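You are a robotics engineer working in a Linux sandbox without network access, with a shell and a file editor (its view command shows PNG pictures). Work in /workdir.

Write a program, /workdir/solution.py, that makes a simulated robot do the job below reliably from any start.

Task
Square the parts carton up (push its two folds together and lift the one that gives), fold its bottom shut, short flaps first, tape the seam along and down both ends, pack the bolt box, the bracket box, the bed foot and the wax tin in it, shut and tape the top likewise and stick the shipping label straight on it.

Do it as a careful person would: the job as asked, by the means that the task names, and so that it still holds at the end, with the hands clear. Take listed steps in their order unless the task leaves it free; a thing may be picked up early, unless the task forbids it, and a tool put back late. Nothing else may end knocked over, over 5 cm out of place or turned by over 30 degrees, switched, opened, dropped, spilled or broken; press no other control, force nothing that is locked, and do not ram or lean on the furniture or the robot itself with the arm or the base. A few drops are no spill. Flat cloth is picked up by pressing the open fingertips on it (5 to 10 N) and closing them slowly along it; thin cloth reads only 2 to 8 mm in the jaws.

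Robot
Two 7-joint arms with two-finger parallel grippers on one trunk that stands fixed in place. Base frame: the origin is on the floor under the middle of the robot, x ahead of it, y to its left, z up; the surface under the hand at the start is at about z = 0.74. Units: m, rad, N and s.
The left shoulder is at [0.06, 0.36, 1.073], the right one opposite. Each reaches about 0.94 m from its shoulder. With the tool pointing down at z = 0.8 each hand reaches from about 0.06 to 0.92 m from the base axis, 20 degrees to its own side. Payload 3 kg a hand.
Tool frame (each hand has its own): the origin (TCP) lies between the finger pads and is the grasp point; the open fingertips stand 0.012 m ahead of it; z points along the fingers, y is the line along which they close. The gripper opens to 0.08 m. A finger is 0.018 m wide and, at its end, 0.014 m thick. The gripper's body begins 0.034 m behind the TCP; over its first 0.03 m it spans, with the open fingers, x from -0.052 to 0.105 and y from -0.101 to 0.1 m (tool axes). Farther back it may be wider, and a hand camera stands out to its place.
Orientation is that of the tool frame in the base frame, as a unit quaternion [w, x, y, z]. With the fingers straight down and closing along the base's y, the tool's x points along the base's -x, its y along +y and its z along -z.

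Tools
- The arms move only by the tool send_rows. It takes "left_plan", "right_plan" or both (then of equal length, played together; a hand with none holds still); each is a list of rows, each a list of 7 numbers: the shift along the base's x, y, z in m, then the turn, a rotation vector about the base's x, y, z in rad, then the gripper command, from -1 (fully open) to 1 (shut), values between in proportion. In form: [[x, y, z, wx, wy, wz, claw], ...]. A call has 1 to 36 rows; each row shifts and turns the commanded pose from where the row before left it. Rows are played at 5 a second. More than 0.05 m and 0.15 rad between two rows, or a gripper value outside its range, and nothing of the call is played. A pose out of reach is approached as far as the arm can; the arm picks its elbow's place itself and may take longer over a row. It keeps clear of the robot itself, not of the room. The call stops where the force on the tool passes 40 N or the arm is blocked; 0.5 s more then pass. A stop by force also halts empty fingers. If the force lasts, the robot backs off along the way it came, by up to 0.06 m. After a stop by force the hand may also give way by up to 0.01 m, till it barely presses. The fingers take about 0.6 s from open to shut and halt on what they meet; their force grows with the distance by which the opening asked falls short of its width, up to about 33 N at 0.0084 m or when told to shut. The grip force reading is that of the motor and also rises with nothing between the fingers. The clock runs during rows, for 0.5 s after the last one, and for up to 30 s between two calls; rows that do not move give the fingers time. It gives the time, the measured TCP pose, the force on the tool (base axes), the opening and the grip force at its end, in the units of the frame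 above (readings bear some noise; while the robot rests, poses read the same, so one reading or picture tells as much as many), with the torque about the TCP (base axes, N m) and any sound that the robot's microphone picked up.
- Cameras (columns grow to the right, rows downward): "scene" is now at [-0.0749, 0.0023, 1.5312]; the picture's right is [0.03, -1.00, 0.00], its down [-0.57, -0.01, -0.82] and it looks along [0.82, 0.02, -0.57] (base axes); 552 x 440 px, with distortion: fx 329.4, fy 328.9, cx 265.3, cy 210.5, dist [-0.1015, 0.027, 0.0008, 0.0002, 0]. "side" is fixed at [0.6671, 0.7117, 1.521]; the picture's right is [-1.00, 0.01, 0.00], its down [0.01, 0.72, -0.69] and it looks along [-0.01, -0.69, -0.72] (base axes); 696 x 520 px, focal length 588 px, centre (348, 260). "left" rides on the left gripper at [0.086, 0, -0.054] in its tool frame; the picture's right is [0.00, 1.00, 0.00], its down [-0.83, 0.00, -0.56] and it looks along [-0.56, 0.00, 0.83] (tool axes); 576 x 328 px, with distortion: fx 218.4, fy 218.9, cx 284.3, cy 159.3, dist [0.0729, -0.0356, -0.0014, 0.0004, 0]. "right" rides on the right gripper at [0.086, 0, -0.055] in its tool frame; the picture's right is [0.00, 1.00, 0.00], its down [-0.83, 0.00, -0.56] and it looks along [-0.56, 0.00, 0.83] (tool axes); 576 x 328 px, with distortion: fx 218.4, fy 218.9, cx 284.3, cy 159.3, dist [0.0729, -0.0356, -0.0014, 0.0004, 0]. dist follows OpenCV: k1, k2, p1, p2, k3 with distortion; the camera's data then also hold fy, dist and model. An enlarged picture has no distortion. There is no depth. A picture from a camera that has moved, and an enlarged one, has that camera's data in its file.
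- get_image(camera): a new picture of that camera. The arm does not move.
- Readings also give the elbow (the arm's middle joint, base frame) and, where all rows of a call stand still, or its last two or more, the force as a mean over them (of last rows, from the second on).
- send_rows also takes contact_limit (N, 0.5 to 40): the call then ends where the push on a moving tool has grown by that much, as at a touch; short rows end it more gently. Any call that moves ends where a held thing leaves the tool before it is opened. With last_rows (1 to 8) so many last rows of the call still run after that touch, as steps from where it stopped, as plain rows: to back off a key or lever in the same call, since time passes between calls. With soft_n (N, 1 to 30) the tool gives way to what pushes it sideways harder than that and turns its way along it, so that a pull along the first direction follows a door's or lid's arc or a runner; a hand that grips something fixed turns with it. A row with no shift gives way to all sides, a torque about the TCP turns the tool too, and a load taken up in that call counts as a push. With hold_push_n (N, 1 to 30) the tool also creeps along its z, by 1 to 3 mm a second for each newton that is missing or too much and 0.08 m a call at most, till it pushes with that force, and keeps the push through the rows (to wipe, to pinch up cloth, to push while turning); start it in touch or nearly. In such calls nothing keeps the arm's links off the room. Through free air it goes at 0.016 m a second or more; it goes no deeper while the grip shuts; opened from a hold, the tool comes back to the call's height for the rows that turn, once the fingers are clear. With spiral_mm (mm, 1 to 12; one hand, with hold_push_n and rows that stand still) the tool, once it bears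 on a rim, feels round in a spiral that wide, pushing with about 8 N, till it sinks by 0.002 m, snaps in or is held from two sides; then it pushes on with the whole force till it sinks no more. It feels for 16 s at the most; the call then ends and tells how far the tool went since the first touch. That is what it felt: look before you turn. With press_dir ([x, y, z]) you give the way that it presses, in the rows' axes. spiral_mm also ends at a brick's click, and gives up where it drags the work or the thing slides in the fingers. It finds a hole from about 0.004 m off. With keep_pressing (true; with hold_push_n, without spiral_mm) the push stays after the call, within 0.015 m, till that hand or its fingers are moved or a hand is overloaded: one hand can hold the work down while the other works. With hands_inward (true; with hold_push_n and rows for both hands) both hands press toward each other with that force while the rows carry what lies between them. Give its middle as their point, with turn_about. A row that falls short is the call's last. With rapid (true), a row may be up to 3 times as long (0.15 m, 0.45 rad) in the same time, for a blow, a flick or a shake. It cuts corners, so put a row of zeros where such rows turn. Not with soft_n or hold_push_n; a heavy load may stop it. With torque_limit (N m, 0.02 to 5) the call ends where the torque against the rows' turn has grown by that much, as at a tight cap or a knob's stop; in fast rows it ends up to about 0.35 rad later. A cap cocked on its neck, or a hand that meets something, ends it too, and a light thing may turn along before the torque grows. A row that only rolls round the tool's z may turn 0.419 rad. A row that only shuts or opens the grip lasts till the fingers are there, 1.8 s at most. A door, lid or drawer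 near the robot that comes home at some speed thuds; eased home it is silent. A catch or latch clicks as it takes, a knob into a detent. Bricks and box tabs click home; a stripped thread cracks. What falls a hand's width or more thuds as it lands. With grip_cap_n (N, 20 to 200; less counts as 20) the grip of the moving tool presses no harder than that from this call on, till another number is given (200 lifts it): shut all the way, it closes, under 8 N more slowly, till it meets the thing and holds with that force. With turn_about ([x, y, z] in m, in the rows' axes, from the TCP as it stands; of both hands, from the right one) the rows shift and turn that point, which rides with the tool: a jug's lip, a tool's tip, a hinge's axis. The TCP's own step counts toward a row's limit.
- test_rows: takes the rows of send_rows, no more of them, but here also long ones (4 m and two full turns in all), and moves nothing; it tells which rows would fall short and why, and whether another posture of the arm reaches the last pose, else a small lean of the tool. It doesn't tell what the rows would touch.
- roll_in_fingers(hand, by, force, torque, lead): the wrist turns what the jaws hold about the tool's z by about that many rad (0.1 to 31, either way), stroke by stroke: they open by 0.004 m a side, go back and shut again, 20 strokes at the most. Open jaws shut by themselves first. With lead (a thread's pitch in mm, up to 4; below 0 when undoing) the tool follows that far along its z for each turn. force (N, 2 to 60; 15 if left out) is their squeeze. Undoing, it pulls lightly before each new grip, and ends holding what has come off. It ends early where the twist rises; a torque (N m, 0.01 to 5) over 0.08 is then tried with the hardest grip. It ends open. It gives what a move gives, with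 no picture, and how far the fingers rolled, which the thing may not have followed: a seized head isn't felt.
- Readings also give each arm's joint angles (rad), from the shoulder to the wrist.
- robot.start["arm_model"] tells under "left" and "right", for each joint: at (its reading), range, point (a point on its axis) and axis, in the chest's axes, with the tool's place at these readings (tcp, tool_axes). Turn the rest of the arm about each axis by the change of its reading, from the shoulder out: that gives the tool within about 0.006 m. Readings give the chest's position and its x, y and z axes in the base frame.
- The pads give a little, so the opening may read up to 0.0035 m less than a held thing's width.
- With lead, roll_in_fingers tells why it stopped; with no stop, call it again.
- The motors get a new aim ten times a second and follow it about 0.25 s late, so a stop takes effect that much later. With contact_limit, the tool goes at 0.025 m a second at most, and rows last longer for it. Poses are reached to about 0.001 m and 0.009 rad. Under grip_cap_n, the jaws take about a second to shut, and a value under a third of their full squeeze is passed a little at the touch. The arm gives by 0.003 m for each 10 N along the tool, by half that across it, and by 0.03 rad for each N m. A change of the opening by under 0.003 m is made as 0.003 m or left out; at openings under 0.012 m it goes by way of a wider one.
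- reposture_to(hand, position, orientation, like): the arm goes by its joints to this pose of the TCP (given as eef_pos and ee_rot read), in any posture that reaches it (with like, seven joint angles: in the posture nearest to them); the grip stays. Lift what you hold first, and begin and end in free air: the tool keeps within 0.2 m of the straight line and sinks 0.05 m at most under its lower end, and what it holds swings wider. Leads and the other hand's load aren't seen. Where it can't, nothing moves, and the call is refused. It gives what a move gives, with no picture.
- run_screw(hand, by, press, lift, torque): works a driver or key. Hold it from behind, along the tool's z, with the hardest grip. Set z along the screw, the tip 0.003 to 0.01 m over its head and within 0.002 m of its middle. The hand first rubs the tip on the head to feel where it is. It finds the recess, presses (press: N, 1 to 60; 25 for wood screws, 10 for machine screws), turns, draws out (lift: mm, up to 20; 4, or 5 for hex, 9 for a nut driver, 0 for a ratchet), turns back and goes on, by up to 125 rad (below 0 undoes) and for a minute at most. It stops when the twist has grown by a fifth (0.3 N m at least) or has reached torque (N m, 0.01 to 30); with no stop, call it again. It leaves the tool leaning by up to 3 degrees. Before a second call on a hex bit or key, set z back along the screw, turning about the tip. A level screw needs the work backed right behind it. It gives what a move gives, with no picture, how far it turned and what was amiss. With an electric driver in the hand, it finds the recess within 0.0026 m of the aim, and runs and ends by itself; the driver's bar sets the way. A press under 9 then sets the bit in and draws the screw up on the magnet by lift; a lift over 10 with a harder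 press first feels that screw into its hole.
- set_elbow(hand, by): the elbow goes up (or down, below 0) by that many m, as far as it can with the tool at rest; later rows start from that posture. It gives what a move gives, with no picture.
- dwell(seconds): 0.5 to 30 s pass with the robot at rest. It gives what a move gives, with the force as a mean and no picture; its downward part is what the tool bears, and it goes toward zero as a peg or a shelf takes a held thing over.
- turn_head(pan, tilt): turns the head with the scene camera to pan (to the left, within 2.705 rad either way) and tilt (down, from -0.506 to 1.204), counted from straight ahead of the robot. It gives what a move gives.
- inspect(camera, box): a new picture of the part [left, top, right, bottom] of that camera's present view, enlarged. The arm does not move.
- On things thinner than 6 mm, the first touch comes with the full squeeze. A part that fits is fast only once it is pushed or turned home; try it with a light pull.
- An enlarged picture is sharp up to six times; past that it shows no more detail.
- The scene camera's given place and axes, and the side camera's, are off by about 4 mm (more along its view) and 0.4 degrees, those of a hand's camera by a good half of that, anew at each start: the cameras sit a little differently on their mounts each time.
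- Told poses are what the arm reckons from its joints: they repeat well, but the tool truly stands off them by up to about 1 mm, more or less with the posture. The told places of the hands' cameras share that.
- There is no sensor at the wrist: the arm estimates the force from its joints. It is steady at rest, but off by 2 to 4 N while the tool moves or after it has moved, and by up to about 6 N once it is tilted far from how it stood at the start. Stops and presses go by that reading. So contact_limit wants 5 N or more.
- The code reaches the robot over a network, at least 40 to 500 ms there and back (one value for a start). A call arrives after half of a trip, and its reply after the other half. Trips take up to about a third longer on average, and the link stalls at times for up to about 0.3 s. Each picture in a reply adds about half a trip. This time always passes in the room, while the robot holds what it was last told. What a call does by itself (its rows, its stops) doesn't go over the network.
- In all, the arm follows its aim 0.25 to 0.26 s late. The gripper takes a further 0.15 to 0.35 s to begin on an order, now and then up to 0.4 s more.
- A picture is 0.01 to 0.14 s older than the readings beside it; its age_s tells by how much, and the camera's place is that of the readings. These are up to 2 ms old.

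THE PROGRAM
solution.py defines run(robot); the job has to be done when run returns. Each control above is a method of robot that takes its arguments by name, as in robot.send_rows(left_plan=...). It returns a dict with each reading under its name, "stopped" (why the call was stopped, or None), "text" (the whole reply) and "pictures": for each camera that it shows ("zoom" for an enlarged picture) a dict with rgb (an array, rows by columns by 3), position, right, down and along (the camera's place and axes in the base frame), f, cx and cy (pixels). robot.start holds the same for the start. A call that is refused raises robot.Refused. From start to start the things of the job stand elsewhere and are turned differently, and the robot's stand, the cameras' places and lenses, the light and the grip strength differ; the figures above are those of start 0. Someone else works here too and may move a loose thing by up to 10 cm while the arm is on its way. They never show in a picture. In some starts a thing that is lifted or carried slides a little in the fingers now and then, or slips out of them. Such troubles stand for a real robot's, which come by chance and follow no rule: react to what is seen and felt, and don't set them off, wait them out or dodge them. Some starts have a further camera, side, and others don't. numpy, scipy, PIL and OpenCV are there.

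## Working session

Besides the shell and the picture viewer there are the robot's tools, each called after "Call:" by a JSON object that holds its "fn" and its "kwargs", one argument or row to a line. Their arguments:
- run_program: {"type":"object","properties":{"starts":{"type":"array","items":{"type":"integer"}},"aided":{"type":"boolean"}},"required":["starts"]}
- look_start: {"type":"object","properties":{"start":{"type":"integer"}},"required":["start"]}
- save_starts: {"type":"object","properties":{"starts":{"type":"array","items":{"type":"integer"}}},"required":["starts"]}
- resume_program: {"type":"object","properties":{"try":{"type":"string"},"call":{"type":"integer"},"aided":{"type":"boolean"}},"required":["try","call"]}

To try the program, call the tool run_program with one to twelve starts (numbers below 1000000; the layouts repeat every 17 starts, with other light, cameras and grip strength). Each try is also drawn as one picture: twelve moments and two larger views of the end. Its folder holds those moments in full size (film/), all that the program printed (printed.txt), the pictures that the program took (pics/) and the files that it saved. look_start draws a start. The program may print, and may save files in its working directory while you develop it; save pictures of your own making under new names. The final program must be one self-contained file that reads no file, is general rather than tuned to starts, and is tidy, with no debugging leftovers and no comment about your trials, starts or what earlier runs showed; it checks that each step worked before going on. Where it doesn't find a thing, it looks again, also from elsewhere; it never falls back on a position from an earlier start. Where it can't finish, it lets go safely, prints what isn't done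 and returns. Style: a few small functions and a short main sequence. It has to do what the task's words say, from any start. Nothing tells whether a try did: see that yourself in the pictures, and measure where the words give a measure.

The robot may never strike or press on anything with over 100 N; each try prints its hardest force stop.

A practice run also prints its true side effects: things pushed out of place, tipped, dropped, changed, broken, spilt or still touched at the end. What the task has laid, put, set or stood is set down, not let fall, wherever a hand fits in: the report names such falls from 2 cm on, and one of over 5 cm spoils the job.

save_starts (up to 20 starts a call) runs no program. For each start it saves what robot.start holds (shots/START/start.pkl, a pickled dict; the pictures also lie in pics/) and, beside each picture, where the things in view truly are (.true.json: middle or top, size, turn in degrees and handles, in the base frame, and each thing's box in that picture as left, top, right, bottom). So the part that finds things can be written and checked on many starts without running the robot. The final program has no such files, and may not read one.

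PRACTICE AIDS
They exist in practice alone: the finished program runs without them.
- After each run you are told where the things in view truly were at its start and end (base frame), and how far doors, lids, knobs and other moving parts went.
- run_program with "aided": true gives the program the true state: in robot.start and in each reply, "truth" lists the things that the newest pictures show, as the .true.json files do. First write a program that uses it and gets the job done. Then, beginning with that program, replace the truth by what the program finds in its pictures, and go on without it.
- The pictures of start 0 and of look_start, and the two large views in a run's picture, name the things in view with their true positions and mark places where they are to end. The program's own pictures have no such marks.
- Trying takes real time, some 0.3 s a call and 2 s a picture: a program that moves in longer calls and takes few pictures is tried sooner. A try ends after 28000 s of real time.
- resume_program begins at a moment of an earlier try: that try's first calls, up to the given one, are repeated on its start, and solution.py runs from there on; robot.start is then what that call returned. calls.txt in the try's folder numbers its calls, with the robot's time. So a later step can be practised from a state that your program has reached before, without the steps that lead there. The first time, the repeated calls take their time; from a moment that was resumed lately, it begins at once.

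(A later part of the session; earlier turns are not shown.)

```bash
cd /workdir/dev; ls; wc -l src/*; cat src/10_core.py src/15_things.py
```

```text
base.py
cm.py
e1.py
e10.py
e11.py
e12.py
e2.py
e3.py
e4.py
e5.py
e6.py
e7.py
e8.py
e9.py
kin.py
layouts.py
lg
links.py
mk
mock.py
mont.py
pv.py
rect.py
src
swivel.py
t0.py
t1.py
t2.py
t3.py
t4.py
t5.py
t6.py
vd.py
  273 src/10_core.py
   57 src/15_things.py
  210 src/20_vision.py
  189 src/30_carton.py
   94 src/40_tape.py
  154 src/50_pack.py
   54 src/60_label.py
  260 src/70_job.py
  150 src/90_dev.py
 1441 total
"""Squares up, tapes, packs, shuts and labels the parts carton.

Lengths are in metres and angles in degrees. Places on a thing are given
"along" and "across" it, heights in the base frame.
"""
from collections import namedtuple
from contextlib import suppress
from dataclasses import dataclass, replace
from functools import partial
from itertools import product
from operator import itemgetter

import cv2
import numpy as np
from scipy.spatial.transform import Rotation

SIDE = {"left": 1, "right": -1}
BOTH = tuple(SIDE)
TABLE = 0.74
OPEN, SHUT = 0.08, 0.0
TIP = (0, 0, 0.012)                      # the fingertips, in the tool frame
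X, Y, Z = np.eye(3)

CARD = 0.0035
HALF_L, HALF_W = 0.1118, 0.0768          # the carton's middle to the middle of its walls
WALL, FLAP = 0.101, 0.077
FLAT_L, FLAT_W = 0.185, 0.127            # half sizes of the flat carton
UPSIDE_DOWN = TABLE + WALL + FLAP        # height of the upper creases, standing on open flaps
UPRIGHT = TABLE + WALL + CARD            # the same, standing on the shut bottom
SPREAD = -65                             # how far the long flaps stay spread for packing
CREASE_TIME = 2.0                        # seconds for which a crease is held bent


class Snag(Exception):
    """A move did not go as planned; the step may be tried again."""


class Failed(Exception):
    """The job cannot be carried on."""


# ---------------------------------------------------------------- geometry

Pose = namedtuple("Pose", "p R gap", defaults=[None])


def sin(angle):
    return np.sin(np.radians(angle))


def cos(angle):
    return np.cos(np.radians(angle))


def wrap(angle, period=360):
    return (angle + period / 2) % period - period / 2


def spin(axis, angle):
    return Rotation.from_rotvec(axis * np.radians(angle)).as_matrix()


def tool(yaw=0, pitch=0, roll=0):
    """The fingers' orientation: down at zero, closing along y, the camera toward the robot."""
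    return spin(Z, yaw) @ spin(Y, pitch) @ spin(X, roll) @ np.diag([-1.0, 1, -1])


def at(point, R, local=TIP, gap=None):
    """The pose that brings the tool's own point `local` to `point`."""
    return Pose(np.asarray(point, float) - R @ local, R, gap)


def shifted(pose, shift, gap=None):
    return Pose(pose.p + shift, pose.R, pose.gap if gap is None else gap)


@dataclass
class Place:
    """Where a thing stands on the table."""
    x: float
    y: float
    yaw: float = 0.0

    def point(self, along=0.0, across=0.0, z=TABLE):
        return np.array([self.x, self.y, z]) + spin(Z, self.yaw) @ [along, across, 0]

    def toward(self, goal, share):
        return Place(*(a + (b - a) * share for a, b in
                       ((self.x, goal.x), (self.y, goal.y), (self.yaw, goal.yaw))))

    def near(self, other, distance, angle=360):
        return (np.hypot(self.x - other.x, self.y - other.y) < distance
                and abs(wrap(self.yaw - other.yaw, 180)) < angle)

    def facing(self, yaw):
        """The same place for a thing whose ends are alike, its yaw within 90 of `yaw`."""
        return replace(self, yaw=yaw + wrap(self.yaw - yaw, 180))


def carried(pose, start, goal):
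    """The pose that goes along with a thing that is moved from `start` to `goal`."""
    turn = spin(Z, goal.yaw - start.yaw)
    return Pose(goal.point() + turn @ (pose.p - start.point()), turn @ pose.R, pose.gap)


@dataclass
class Lying(Place):
    """The carton on its side. Its short walls lie flat at 0 and stand square at 90."""
    opening: float = 0.0

    def flat(self):
        """Where its middle would be if it fell flat."""
        return Place(*self.point(-HALF_W * (1 - cos(self.opening)))[:2], self.yaw)


@dataclass
class Carton(Place):
    """The standing carton. Its upper flaps stand up at 0 and lie shut at 90."""
    rim: float = UPRIGHT
    long_flaps: float = 0.0
    short_flaps: float = 0.0
    skew: float = 0.0


SPOT = Place(0.66, 0.04, -45)            # where, and at which heading, the carton is worked on


# ---------------------------------------------------------------- the arms

SHOULDER = {hand: np.array([0.06, side * 0.36, 1.073]) for hand, side in SIDE.items()}
HOME = {hand: Pose(np.array([0.58, SPOT.y + side * 0.22, 1.21]), tool(), OPEN)
        for hand, side in SIDE.items()}
HOME_JOINTS = {"left": [0.09, -0.1, 0.1, 1.83, 0, 1.41, 0.18],
               "right": [0.16, -0.04, 0.17, 1.76, 0, 1.42, 0.33]}


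def wrist_yaw(hand, R):
    """The tool's yaw, counted within the range through which that wrist can turn."""
    _, _, z, w = Rotation.from_matrix(R @ tool()).as_quat()
    middle = -65 * SIDE[hand]
    return middle + wrap(np.degrees(2 * np.arctan2(z, w)) - middle)


def wrist(hand, pose):
    """Where the wrist's centre comes to lie."""
    joint = pose.p - 0.207 * pose.R[:, 2]
    toward = pose.R[:, :2] @ pose.R[:, :2].T @ (SHOULDER[hand] - joint)
    return joint + 0.088 * toward / np.linalg.norm(toward)


def reach_left(hand, pose):
    return 0.715 - np.linalg.norm(wrist(hand, pose) - SHOULDER[hand])


class Rig:
    """The two arms, moved through absolute poses."""

    def __init__(self, robot):
        self.robot = robot
        self.state = robot.start
        self.aim = {hand: self.pose(hand)._replace(gap=OPEN) for hand in SIDE}

    def pose(self, hand):
        w, x, y, z = self.state[hand + "_ee_rot"]
        return Pose(np.array(self.state[hand + "_eef_pos"]),
                    Rotation.from_quat([x, y, z, w]).as_matrix())

    def gap(self, hand):
        return self.state[hand + "_finger_gap"]

    def settle(self, hands):
        """Takes the measured poses as the commanded ones."""
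        for hand in hands:
            self.aim[hand] = self.pose(hand)._replace(gap=self.aim[hand].gap)

    def move(self, speed=0.048, turn=0.14, rows=1, **paths):
        """Takes the named hands through their poses together, at `speed` m and `turn` rad a row."""
        paths = {hand: [path] if isinstance(path, Pose) else path for hand, path in paths.items()}
        plans = {hand: [] for hand in paths}
        for k in range(max(map(len, paths.values()))):
            steps = {}
            for hand, path in paths.items():
                last, goal = self.aim[hand], path[min(k, len(path) - 1)]
                steps[hand] = np.r_[goal.p - last.p, Rotation.from_matrix(goal.R @ last.R.T).as_rotvec()]
                self.aim[hand] = goal._replace(gap=last.gap if goal.gap is None else goal.gap)
            count = int(np.ceil(max(max(np.linalg.norm(s[:3]) / speed, np.linalg.norm(s[3:]) / turn, rows)
                                    for s in steps.values()) - 1e-6))
            for hand, step in steps.items():
                plans[hand] += [[*(step / count).tolist(), float(1 - 2 * self.aim[hand].gap / OPEN)]] * count
        for k in range(0, max(map(len, plans.values())), 36):
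            self.state = self.robot.send_rows(**{hand + "_plan": plan[k:k + 36] for hand, plan in plans.items()})
            if self.state["stopped"]:
                self.settle(paths)
                raise Snag(self.state["stopped"])
        if any(np.linalg.norm(self.pose(hand).p - self.aim[hand].p) > 0.025 for hand in paths):
            self.settle(paths)
            raise Snag("a hand fell short of its aim")

    def both(self, path, **pace):
        """Moves both hands through path(side), the side being 1 for the left and -1 for the right."""
        self.move(left=path(1), right=path(-1), **pace)

    def grip(self, hand, gap):
        self.move(rows=4, **{hand: self.aim[hand]._replace(gap=gap)})

    def travel(self, clear=1.0, **goals):
        """Goes up to the height `clear`, over, turning the way that the wrist allows, and down."""
        paths = {}
        for hand, goal in goals.items():
            start = self.aim[hand]
            yaws = wrist_yaw(hand, start.R), wrist_yaw(hand, goal.R)
            upright = spin(Z, -yaws[0]) @ start.R
            lean = Rotation.from_matrix(spin(Z, -yaws[1]) @ goal.R @ upright.T).as_rotvec()
            ends = [np.r_[p[:2], max(p[2], clear)] for p in (start.p, goal.p)]
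            over = [Pose(ends[0] + (ends[1] - ends[0]) * share,
                         spin(Z, np.interp(share, (0, 1), yaws))
                         @ Rotation.from_rotvec(lean * share).as_matrix() @ upright,
                         goal.gap if share else None) for share in np.linspace(0, 1, 5)]
            paths[hand] = [shifted(pose, min(reach_left(hand, pose) - spare, 0) * X)
                           for pose, spare in zip(over, (0.025, 0.045, 0.045, 0.045, 0.025))] + [goal]
        self.move(**paths)

    def reposture(self, hand, pose, joints):
        x, y, z, w = Rotation.from_matrix(pose.R).as_quat().tolist()
        self.state = self.robot.reposture_to(hand=hand, position=pose.p.tolist(),
                                             orientation=[w, x, y, z], like=list(joints))
        self.settle([hand])

    def lower_elbow(self, hand, height):
        excess = self.state[hand + "_elbow"][2] - height
        if excess > 0.01:
            self.state = self.robot.set_elbow(hand=hand, by=-float(excess))

    def home(self, hands=BOTH):
        """Brings empty hands to where their cameras overlook the table, the arms unwound."""
        self.travel(**{hand: HOME[hand] for hand in hands})
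        for hand in hands:
            if np.abs(np.subtract(self.state[hand + "_joint angles"], HOME_JOINTS[hand])).max() > 0.7:
                self.reposture(hand, HOME[hand], HOME_JOINTS[hand])

    def holds(self, hand):
        return self.aim[hand].gap == SHUT and self.gap(hand) > 0.002

    def set_down(self, hands):
        """Lowers the hands till what they hold touches something."""
        height = min(self.aim[hand].p[2] for hand in hands) - TABLE
        self.state = self.robot.send_rows(contact_limit=6, **{
            hand + "_plan": [[0, 0, -float(height) / 12, 0, 0, 0, float(1 - 2 * self.aim[hand].gap / OPEN)]] * 12 for hand in hands})
        self.settle(hands)

    def back_off(self, hands=BOTH):
        """Sets down what the hands hold, lets go and lifts them clear."""
        for hand in hands:
            with suppress(Snag, self.robot.Refused):
                if self.holds(hand):
                    self.set_down([hand])
                self.grip(hand, min(self.gap(hand) + 0.02, OPEN))
                back = shifted(self.aim[hand], -0.015 * self.aim[hand].R[:, 2])
                self.move(speed=0.02, **{hand: [back, shifted(back, 0.08 * Z)]})

    def pictures(self, cameras):
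        return [self.robot.get_image(camera=camera)["pictures"][camera] for camera in cameras]

    def press(self, hand, pose, give):
        """Lowers the hand from `pose` till the arm gives by `give`; returns how far it went on."""
        depth = give
        for _ in range(4):
            self.move(speed=0.008, **{hand: shifted(pose, -depth * Z)})
            missing = give - (self.pose(hand).p - self.aim[hand].p)[2]
            if abs(missing) < 0.0015 or depth > give + 0.012:
                break
            depth += missing
        return depth


# ---------------------------------------------------------------- the things of the job

Part = namedtuple("Part", "length width height along across round base", defaults=[0, 0, False, 0])
# A thing takes up its `parts`. It is known by its `coats`, (colours, part) pairs of which the later cover the earlier.
Thing = namedtuple("Thing", "name parts coats headings", defaults=[[0]])


def face(length, width, height, along=0, across=0, round=False):
    return Part(length, width, height, along, across, round, base=height)


def small_box(name, colour, length, width, height):
    body, sticker = Part(length, width, height), face(length - 0.008, width - 0.009, height)
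    return Thing(name, [body], [([colour], body), (["white", "brown", "grey"], sticker)], range(0, 180, 30))


BOLT_BOX = small_box("bolt box", "blue", 0.085, 0.048, 0.032)
BRACKET_BOX = small_box("bracket box", "green", 0.075, 0.052, 0.034)
BED_FOOT = Thing("bed foot", [Part(0.052, 0.052, 0.036, round=True)],
                 [(["brown"], Part(0.049, 0.049, 0.035, round=True))])
WAX_TIN = Thing("wax tin", [Part(0.053, 0.053, 0.025, round=True)], [(["red"], face(0.048, 0.048, 0.025, round=True))])
ITEMS = BOLT_BOX, BRACKET_BOX, BED_FOOT, WAX_TIN

HANDLE = Part(0.13, 0.022, 0.045, -0.088, -0.018, base=0.013)
ROLL = Part(0.106, 0.106, 0.058, 0.035, 0.009, True)
GUN = Thing("red tape gun", [HANDLE, ROLL, Part(0.09, 0.04, 0.058, 0.11, -0.04)],
            [(["orange"], ROLL), (["red"], face(0.074, 0.074, 0.056, 0.035, 0.009, True)), (["red"], HANDLE)],
            range(-180, 180, 15))
FEEDER = Thing("shipping label", [Part(0.12, 0.118, 0.075, 0, 0.03), Part(0.07, 0.105, 0.075)],
               [(["grey", "blue"], face(0.1, 0.09, 0.075, 0, 0.025)), (["white"], face(0.068, 0.105, 0.075))],
               range(-150, -29, 30))
STUCK_LABEL = Thing("label on the carton", [], [(["white"], face(0.105, 0.068, UPRIGHT + CARD - TABLE))], range(0, 180, 30))


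def corners(part, margin=0.0):
    """A part's corners, in the frame of its thing and with heights over the table."""
    outline = [(cos(a), sin(a)) for a in range(0, 360, 20)] if part.round else product((-1, 1), repeat=2)
    return np.array([(part.along + u * (part.length / 2 + margin), part.across + v * (part.width / 2 + margin), z)
                     for u, v in outline for z in (part.base, part.height)])


def carton_solids(carton):
    """The carton as convex sets of corners."""
    if isinstance(carton, Lying):
        shear, height = 0.075 * cos(carton.opening), 0.15 * sin(carton.opening) + 2 * CARD
        return [np.array([(u * 0.111 + lean, v * FLAT_W, z) for u, v in product((-1, 1), repeat=2)
                          for lean, z in ((shear, 0), (-shear, height))])]
    rim, length, width = carton.rim - TABLE, HALF_L + CARD / 2, HALF_W + CARD / 2
    solids = [corners(Part(2 * length, 2 * width, rim))]
    for side in 1, -1:
        solids.append([(u * HALF_L, side * (width - reach * sin(carton.long_flaps)), rim + reach * cos(carton.long_flaps))
                       for u, reach in product((-1, 1), (0, FLAP))])
        solids.append([(side * (length - reach * sin(carton.short_flaps)), v * (HALF_W - CARD),
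                        rim - CARD + reach * cos(carton.short_flaps)) for v, reach in product((-1, 1), (0, FLAP))])
    return [np.array(solid) for solid in solids]
```

```bash
cd /workdir/dev; cat src/40_tape.py src/70_job.py
```

```text
# ---------------------------------------------------------------- the tape gun

ROLLER = 0.012                           # its radius


def on_gun(gun, pitch, up=0.0, back=0.0, gap=None):
    """The right hand on the handle of the lying gun."""
    return at(gun.point(-0.036, -0.018, TABLE + 0.029 + up), tool(gun.yaw + 180, pitch), (0, 0, back), gap)


def roller_at(carton, along, z, tilt, across=0.0):
    """The right hand with the gun's roller there and its handle tilted toward the robot."""
    frame = spin(Z, carton.yaw) @ spin(Y, -tilt)
    return Pose(carton.point(along, across, z) + frame @ [0.0325, 0, 0.178], frame @ tool(90, -63))


GUN_READY = roller_at(Place(0.76, -0.24, -25), 0, 0.88, 15)
ELBOW_OUT = {"left": [-0.85, 0.6, 1.4, 2.0, -0.7, 0.95, 0.0],
             "right": [-1.0, 1.1, 1.3, 1.9, -1.4, 0.85, -2.4]}


def reach_gun(rig, gun):
    rig.reposture("right", on_gun(gun, 23, up=0.2), ELBOW_OUT["right"])
    rig.move(right=on_gun(gun, 23, back=0.07, gap=OPEN))


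def take_gun(rig, gun):
    rig.move(right=[on_gun(gun, 23, back=0.05), on_gun(gun, 23)], speed=0.015)
    rig.grip("right", SHUT)
    if not 0.016 < rig.gap("right") < 0.028:
        raise Snag("missed the gun's handle")
    rig.move(right=on_gun(gun, 23, up=0.04), speed=0.02)
    rig.move(right=[on_gun(gun, 23, up=0.2), GUN_READY])


def put_gun_back(rig, gun):
    rig.move(right=[on_gun(gun, 27, up=0.2), on_gun(gun, 27, up=0.03)])
    rig.move(right=on_gun(gun, 27), speed=0.008)
    rig.grip("right", 0.06)
    rig.move(right=[on_gun(gun, 27, back=0.07), on_gun(gun, 27, up=0.2)], speed=0.03)


def facing_end(carton, side):
    """A hand whose camera sees the end wall on its side."""
    return Pose(carton.point(-side * HALF_L, 0, carton.rim + 0.15) + [-0.02, side * 0.15, 0], tool(-90 * side), OPEN)


def lay_tape(rig, carton):
    """Runs a strip up the far end, along the seam and down the near end, and cuts it.

    The left hand holds the flaps shut ahead of the roller, then steadies the carton from the side.
    The right elbow is kept out to the side, so that the wrist never has to bend backward.
    """
    def roller(along, height, tilt, across=0.0):
        return roller_at(carton, along, carton.rim + height, tilt, across)

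    def on_both_flaps(height, across=0.0):
        return at(carton.point(-0.075, across, carton.rim + height), tool(carton.yaw, -12), gap=OPEN)

    def on_edge(height, outward=0.0, lean=60):
        return at(carton.point(-0.06, HALF_W - 0.018 + outward, carton.rim + height),
                  tool(carton.yaw + 105, lean), (-0.009, 0, 0.012), gap=0.05)

    edge, down, elbow = HALF_L + CARD / 2, -0.058, carton.rim + 0.2
    wall = edge + ROLLER - 0.007
    rig.reposture("left", on_both_flaps(0.15), ELBOW_OUT["left"])
    rig.move(left=on_both_flaps(0.07))
    rig.move(left=on_both_flaps(0.008), speed=0.014)
    rig.press("left", on_both_flaps(0.006), 0.011)
    rig.move(right=roller(wall + 0.04, 0.03, -45))
    rig.lower_elbow("right", elbow)
    rig.move(right=roller(wall + 0.02, down, -50))
    rig.move(right=[roller(wall, down, -50), roller(wall, -0.002, -50)], speed=0.007)
    for step in (edge + 0.006, 0.011, -34), (edge + 0.001, 0.017, -19), (edge - 0.006, 0.017, -3):
        rig.move(right=roller(*step), speed=0.007, turn=0.1)
        rig.lower_elbow("right", elbow)
    top = ROLLER - rig.press("right", roller(edge - 0.006, ROLLER, -3), 0.0055)
    rig.move(right=roller(0.04, top, -3), speed=0.01)

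    rig.move(left=[on_both_flaps(0.04), on_both_flaps(0.05, 0.13), on_edge(0.04, 0.05, 40), on_edge(0.02)])
    rig.lower_elbow("left", carton.rim + 0.25)
    rig.press("left", on_edge(0.003), 0.011)
    rig.move(right=roller(0.004 - edge, top, -3), speed=0.012)
    rig.move(right=[roller(-edge - 0.012, ROLLER, -3), roller(-edge - 0.02, ROLLER, 15), roller(-edge - 0.02, 0, 70),
                    roller(-wall, -0.004, 70), roller(-wall, down, 70)], speed=0.007)
    rig.move(right=[roller(-wall, down, 45), roller(-wall - 0.002, down, 25)], turn=0.08)
    rig.move(right=roller(-wall - 0.035, down, 25), speed=0.01)

    rig.move(left=on_edge(0.05, 0.04), speed=0.02)
    rig.move(right=[roller(-wall - 0.04, 0.05, 20), roller(-0.1, 0.05, 10, -0.1)])
    rig.lower_elbow("right", 1.17)
    rig.move(right=GUN_READY)


# ---------------------------------------------------------------- the job

FLAT, TUBE = Lying(0, 0), Lying(0, 0, opening=90)
# The angles of the long and the short flaps at each stage.
RAISED, SHORT_IN, FOLDED, TAPED = (0, 0), (0, 95), (40, 95), (90, 95)
HALF_OPENED, OPENED, OPENED_SHORT_IN = (SPREAD, 0), (SPREAD, -42), (SPREAD, 95)
VIEWPOINTS = (0.15, 0, -0.08), (0.02, 0.16, -0.05), (0.1, -0.07, -0.02), (-0.07, 0.05, 0)


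class Job:
    """The robot and what it has seen."""

    def __init__(self, robot):
        self.rig = Rig(robot)
        self.scene = self.seen_at = self.carton = None
        self.loose = [GUN, FEEDER, *ITEMS]
        self.places = {}                 # where each loose thing was last seen
        self.contents_before = {}        # how the carton looked inside before each item was taken to it
        self.rim = UPSIDE_DOWN
        self.gun_rest = None

    def scenes(self):
        """The table from above and then, for as long as more are asked for, from elsewhere."""
        if self.seen_at is not self.rig.state:
            self.rig.home()
            self.scene, self.seen_at = Scene(self.rig.pictures(BOTH)), self.rig.state
        yield self.scene
        for shift in VIEWPOINTS:
            self.rig.move(**{hand: shifted(HOME[hand], np.multiply(shift, (1, side, 1))) for hand, side in SIDE.items()})
            yield Scene(self.rig.pictures(BOTH))

    def see_carton(self, *stages):
        shapes = [stage if isinstance(stage, Lying) else Carton(0, 0, 0, self.rim, *stage) for stage in stages]
        for scene in self.scenes():
            self.carton = scene.carton(shapes)
            if self.carton:
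                return self.carton
        raise Failed("cannot find the carton")

    def find(self, thing, scene):
        others = [(place, [corners(part) for part in parts]) for place, parts in self.obstacles(thing, (GUN, FEEDER))]
        return scene.thing(thing, [(self.carton, carton_solids(self.carton)), *others])

    def survey(self, needed):
        """Notes where the loose things stand, and keeps looking for those that are `needed`."""
        missing = list(self.loose)
        for scene in self.scenes():
            for thing in list(missing):
                if place := self.find(thing, scene):
                    self.places[thing.name] = place
                    missing.remove(thing)
            names = [thing.name for thing in missing if thing in needed]
            if not names:
                return
        raise Failed(f"cannot find the {names[0]}")

    def confirm(self, hand, thing):
        """A close look from the hand that is about to take the thing."""
        place = self.places[thing.name]
        seen = Scene(self.rig.pictures([hand])).thing_near(thing, place)
        if not seen or not seen.near(place, 0.018, 15):
            raise Snag(f"the {thing.name} is no longer there")
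        return seen

    def obstacles(self, but, among=None):
        return [(self.places[thing.name], thing.parts) for thing in among or self.loose
                if thing.name in self.places and thing is not but]

    def spot(self):
        """The work spot, out of the gun's way but no farther from the right shoulder."""
        aside = max(self.places[GUN.name].y + 0.245 - SPOT.y, 0)
        return replace(SPOT, x=SPOT.x - 0.5 * aside, y=SPOT.y + aside)

    def flat_spot(self):
        return Place(0.615, np.clip(self.places[GUN.name].y + 0.28, -0.055, 0.11), 90)


# Each step looks first. It returns True if it sees its work done, and otherwise does the next part of it.

def lay_out(job):
    """Brings the flat carton to where both hands get at its folds."""
    flat = job.see_carton(FLAT).flat()
    job.survey([thing for thing in job.loose if thing.name not in job.places])
    if flat.near(job.flat_spot(), 0.02, 6):
        return True
    job.rig.travel(**{hand: on_flat(flat, side, 0.12, OPEN) for hand, side in SIDE.items()})
    seen = Scene(job.rig.pictures(BOTH)).carton([FLAT])
    if not seen or not seen.flat().near(flat, 0.02, 10):
        raise Snag("the carton is no longer there")
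    slide_flat(job.rig, flat, job.flat_spot())


def move_item(job, item, grasp, way, clear):
    job.rig.travel(clear, **{grasp.hand: shifted(grasp.pick, 0.035 * Z - 0.03 * grasp.pick.R[:, 2], OPEN)})
    pick = carried(grasp.pick, job.places[item.name], job.confirm(grasp.hand, item))
    del job.places[item.name]
    carry(job.rig, item, grasp._replace(pick=pick), way, clear)


def fetch(job, item, carton, in_the_way, clear):
    """Moves an item that cannot be packed from where it stands."""
    place, obstacles = job.places[item.name], [*job.obstacles(but=item), in_the_way]
    points = np.array(list(product(np.arange(0.62, 0.87, 0.04), np.arange(-0.5, 0.51, 0.04), [TABLE])))
    clearance = np.minimum(distances(points, [*obstacles, (carton, OPEN_CARTON)]), job.scene.inside_table(points) + 0.02)
    order = np.argsort(0.15 * np.linalg.norm(points - place.point(), axis=1) - np.minimum(clearance, 0.11))
    free_places = [Place(*points[k, :2]) for k in order if clearance[k] > 0.075]
    move_item(job, item, plan_fetching(item, place, carton, obstacles, free_places), [0.04 * Z], clear)


def gather(job):
    """While the carton is still flat, fetches the items that it would later bar the way to."""
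    flat = job.see_carton(FLAT)
    job.survey(ITEMS)
    carton = Carton(**vars(job.spot()), long_flaps=SPREAD)
    for item in sorted(ITEMS, key=lambda item: -job.places[item.name].x):
        if plan_packing(item, job.places[item.name], carton, job.obstacles(but=item)).room < 0.005:
            return fetch(job, item, carton, (flat, FLAT_CARTON), 0.88)
    return True


def square(job):
    lying = job.see_carton(FLAT, TUBE)
    if lying.opening > 75:
        return True
    if not lying.flat().near(job.flat_spot(), 0.04, 12):
        lay_out(job)
    else:
        break_open(job.rig, lying.flat())
        square_up(job.rig, job.see_carton(FLAT).flat())


def stand(job):
    carton = job.see_carton(FLAT, TUBE, RAISED)
    if isinstance(carton, Carton):
        return True
    if square(job):
        stand_up(job.rig, carton, job.spot())


def shut(job):
    carton = job.see_carton(RAISED, SHORT_IN, FOLDED, OPENED, OPENED_SHORT_IN)
    if carton.long_flaps > 20:
        return True
    if not carton.near(job.spot(), 0.015, 6):
        shift_by_flap(job.rig, carton, job.spot())
    elif carton.short_flaps < 55:
        fold_short_flaps(job.rig, carton)
    else:
        fold_long_flaps(job.rig, carton)


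def tape(job):
    rig, carton = job.rig, job.see_carton(TAPED)
    if not job.scene.tape_along(carton):
        carton = job.see_carton(FOLDED)
    else:
        rig.travel(**{hand: facing_end(carton, side) for hand, side in SIDE.items()})
        if Scene(rig.pictures(BOTH)).tape_down_ends(carton):
            return True
    job.survey([GUN])
    reach_gun(rig, job.places[GUN.name])
    gun = job.confirm("right", GUN)
    job.gun_rest = job.gun_rest or gun
    take_gun(rig, gun)
    try:
        lay_tape(rig, carton)
    except (Snag, rig.robot.Refused):
        rig.back_off(["left"])
        rig.travel(1.2, right=GUN_READY)
        raise
    finally:
        if rig.holds("right"):
            put_gun_back(rig, job.gun_rest)
            job.gun_rest = None


def turn(job):
    carton = job.see_carton(TAPED)
    if not job.scene.tape_along(carton):
        job.rim = UPRIGHT
        return True
    turn_over(job.rig, carton, job.spot())


def spread(job):
    carton = job.see_carton(RAISED, HALF_OPENED, OPENED)
    if not carton.near(job.spot(), 0.015, 6):
        shift_by_flap(job.rig, carton, job.spot())
    elif carton.long_flaps > SPREAD + 20:
        spread_long_flaps(job.rig, carton)
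    elif carton.short_flaps > -22:
        spread_short_flaps(job.rig, carton)
    else:
        return True


def pack(job, item):
    carton = job.see_carton(OPENED)
    contents = job.scene.contents(carton)
    changed = np.abs(contents - job.contents_before.get(item.name, contents)).max(axis=3) > 0.15
    if changed.mean() > 0.05 and not job.find(item, job.scene):
        job.loose.remove(item)
        return True
    if not carton.near(job.spot(), 0.04, 15):
        return shift_by_flap(job.rig, carton, job.spot())
    job.survey([item])
    grasp = plan_packing(item, job.places[item.name], carton, job.obstacles(but=item))
    if grasp.room < 0.002:
        return fetch(job, item, carton, (carton, OPEN_CARTON), 0.97)
    job.contents_before[item.name] = contents
    move_item(job, item, grasp, way_into(carton, item), 0.97)


def label(job):
    carton = job.see_carton(TAPED)
    stuck = job.scene.thing_near(STUCK_LABEL, Place(*carton.point(0, LABEL_ACROSS)[:2], carton.yaw))
    if stuck and not stuck.near(carton, 0.08, 8):
        raise Failed("the label sits askew")
    if stuck:
        return True
    job.survey([FEEDER])
    reach_label(job.rig, job.places[FEEDER.name])
    take_label(job.rig, job.confirm("left", FEEDER))
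    stick_label(job.rig, carton)


STEPS = [("lay the flat carton out", lay_out), ("bring the parts within reach", gather),
         ("square the carton up", square), ("stand it on end", stand),
         ("fold its bottom shut", shut), ("tape the bottom", tape),
         ("turn the carton over", turn), ("open its top", spread),
         *((f"pack the {item.name}", partial(pack, item=item)) for item in ITEMS),
         ("fold the top shut", shut), ("tape the top", tape), ("stick the label on", label)]


def complete(job, step):
    """Repeats the step till it sees its work done."""
    trouble = "it does not come out right"
    for _ in range(10):
        try:
            if step(job):
                return
        except (Snag, job.rig.robot.Refused) as snag:
            trouble = snag
            job.rig.back_off()
    raise Failed(trouble)


def run(robot):
    job = Job(robot)
    for number, (_, step) in enumerate(STEPS):
        try:
            complete(job, step)
        except Failed as reason:
            with suppress(Snag, robot.Refused):
                job.rig.home()
            print(f"Stopped: {reason}. Not done:", "; ".join(name for name, _ in STEPS[number:]))
            return
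    print("The carton is packed, taped and labelled.")
```

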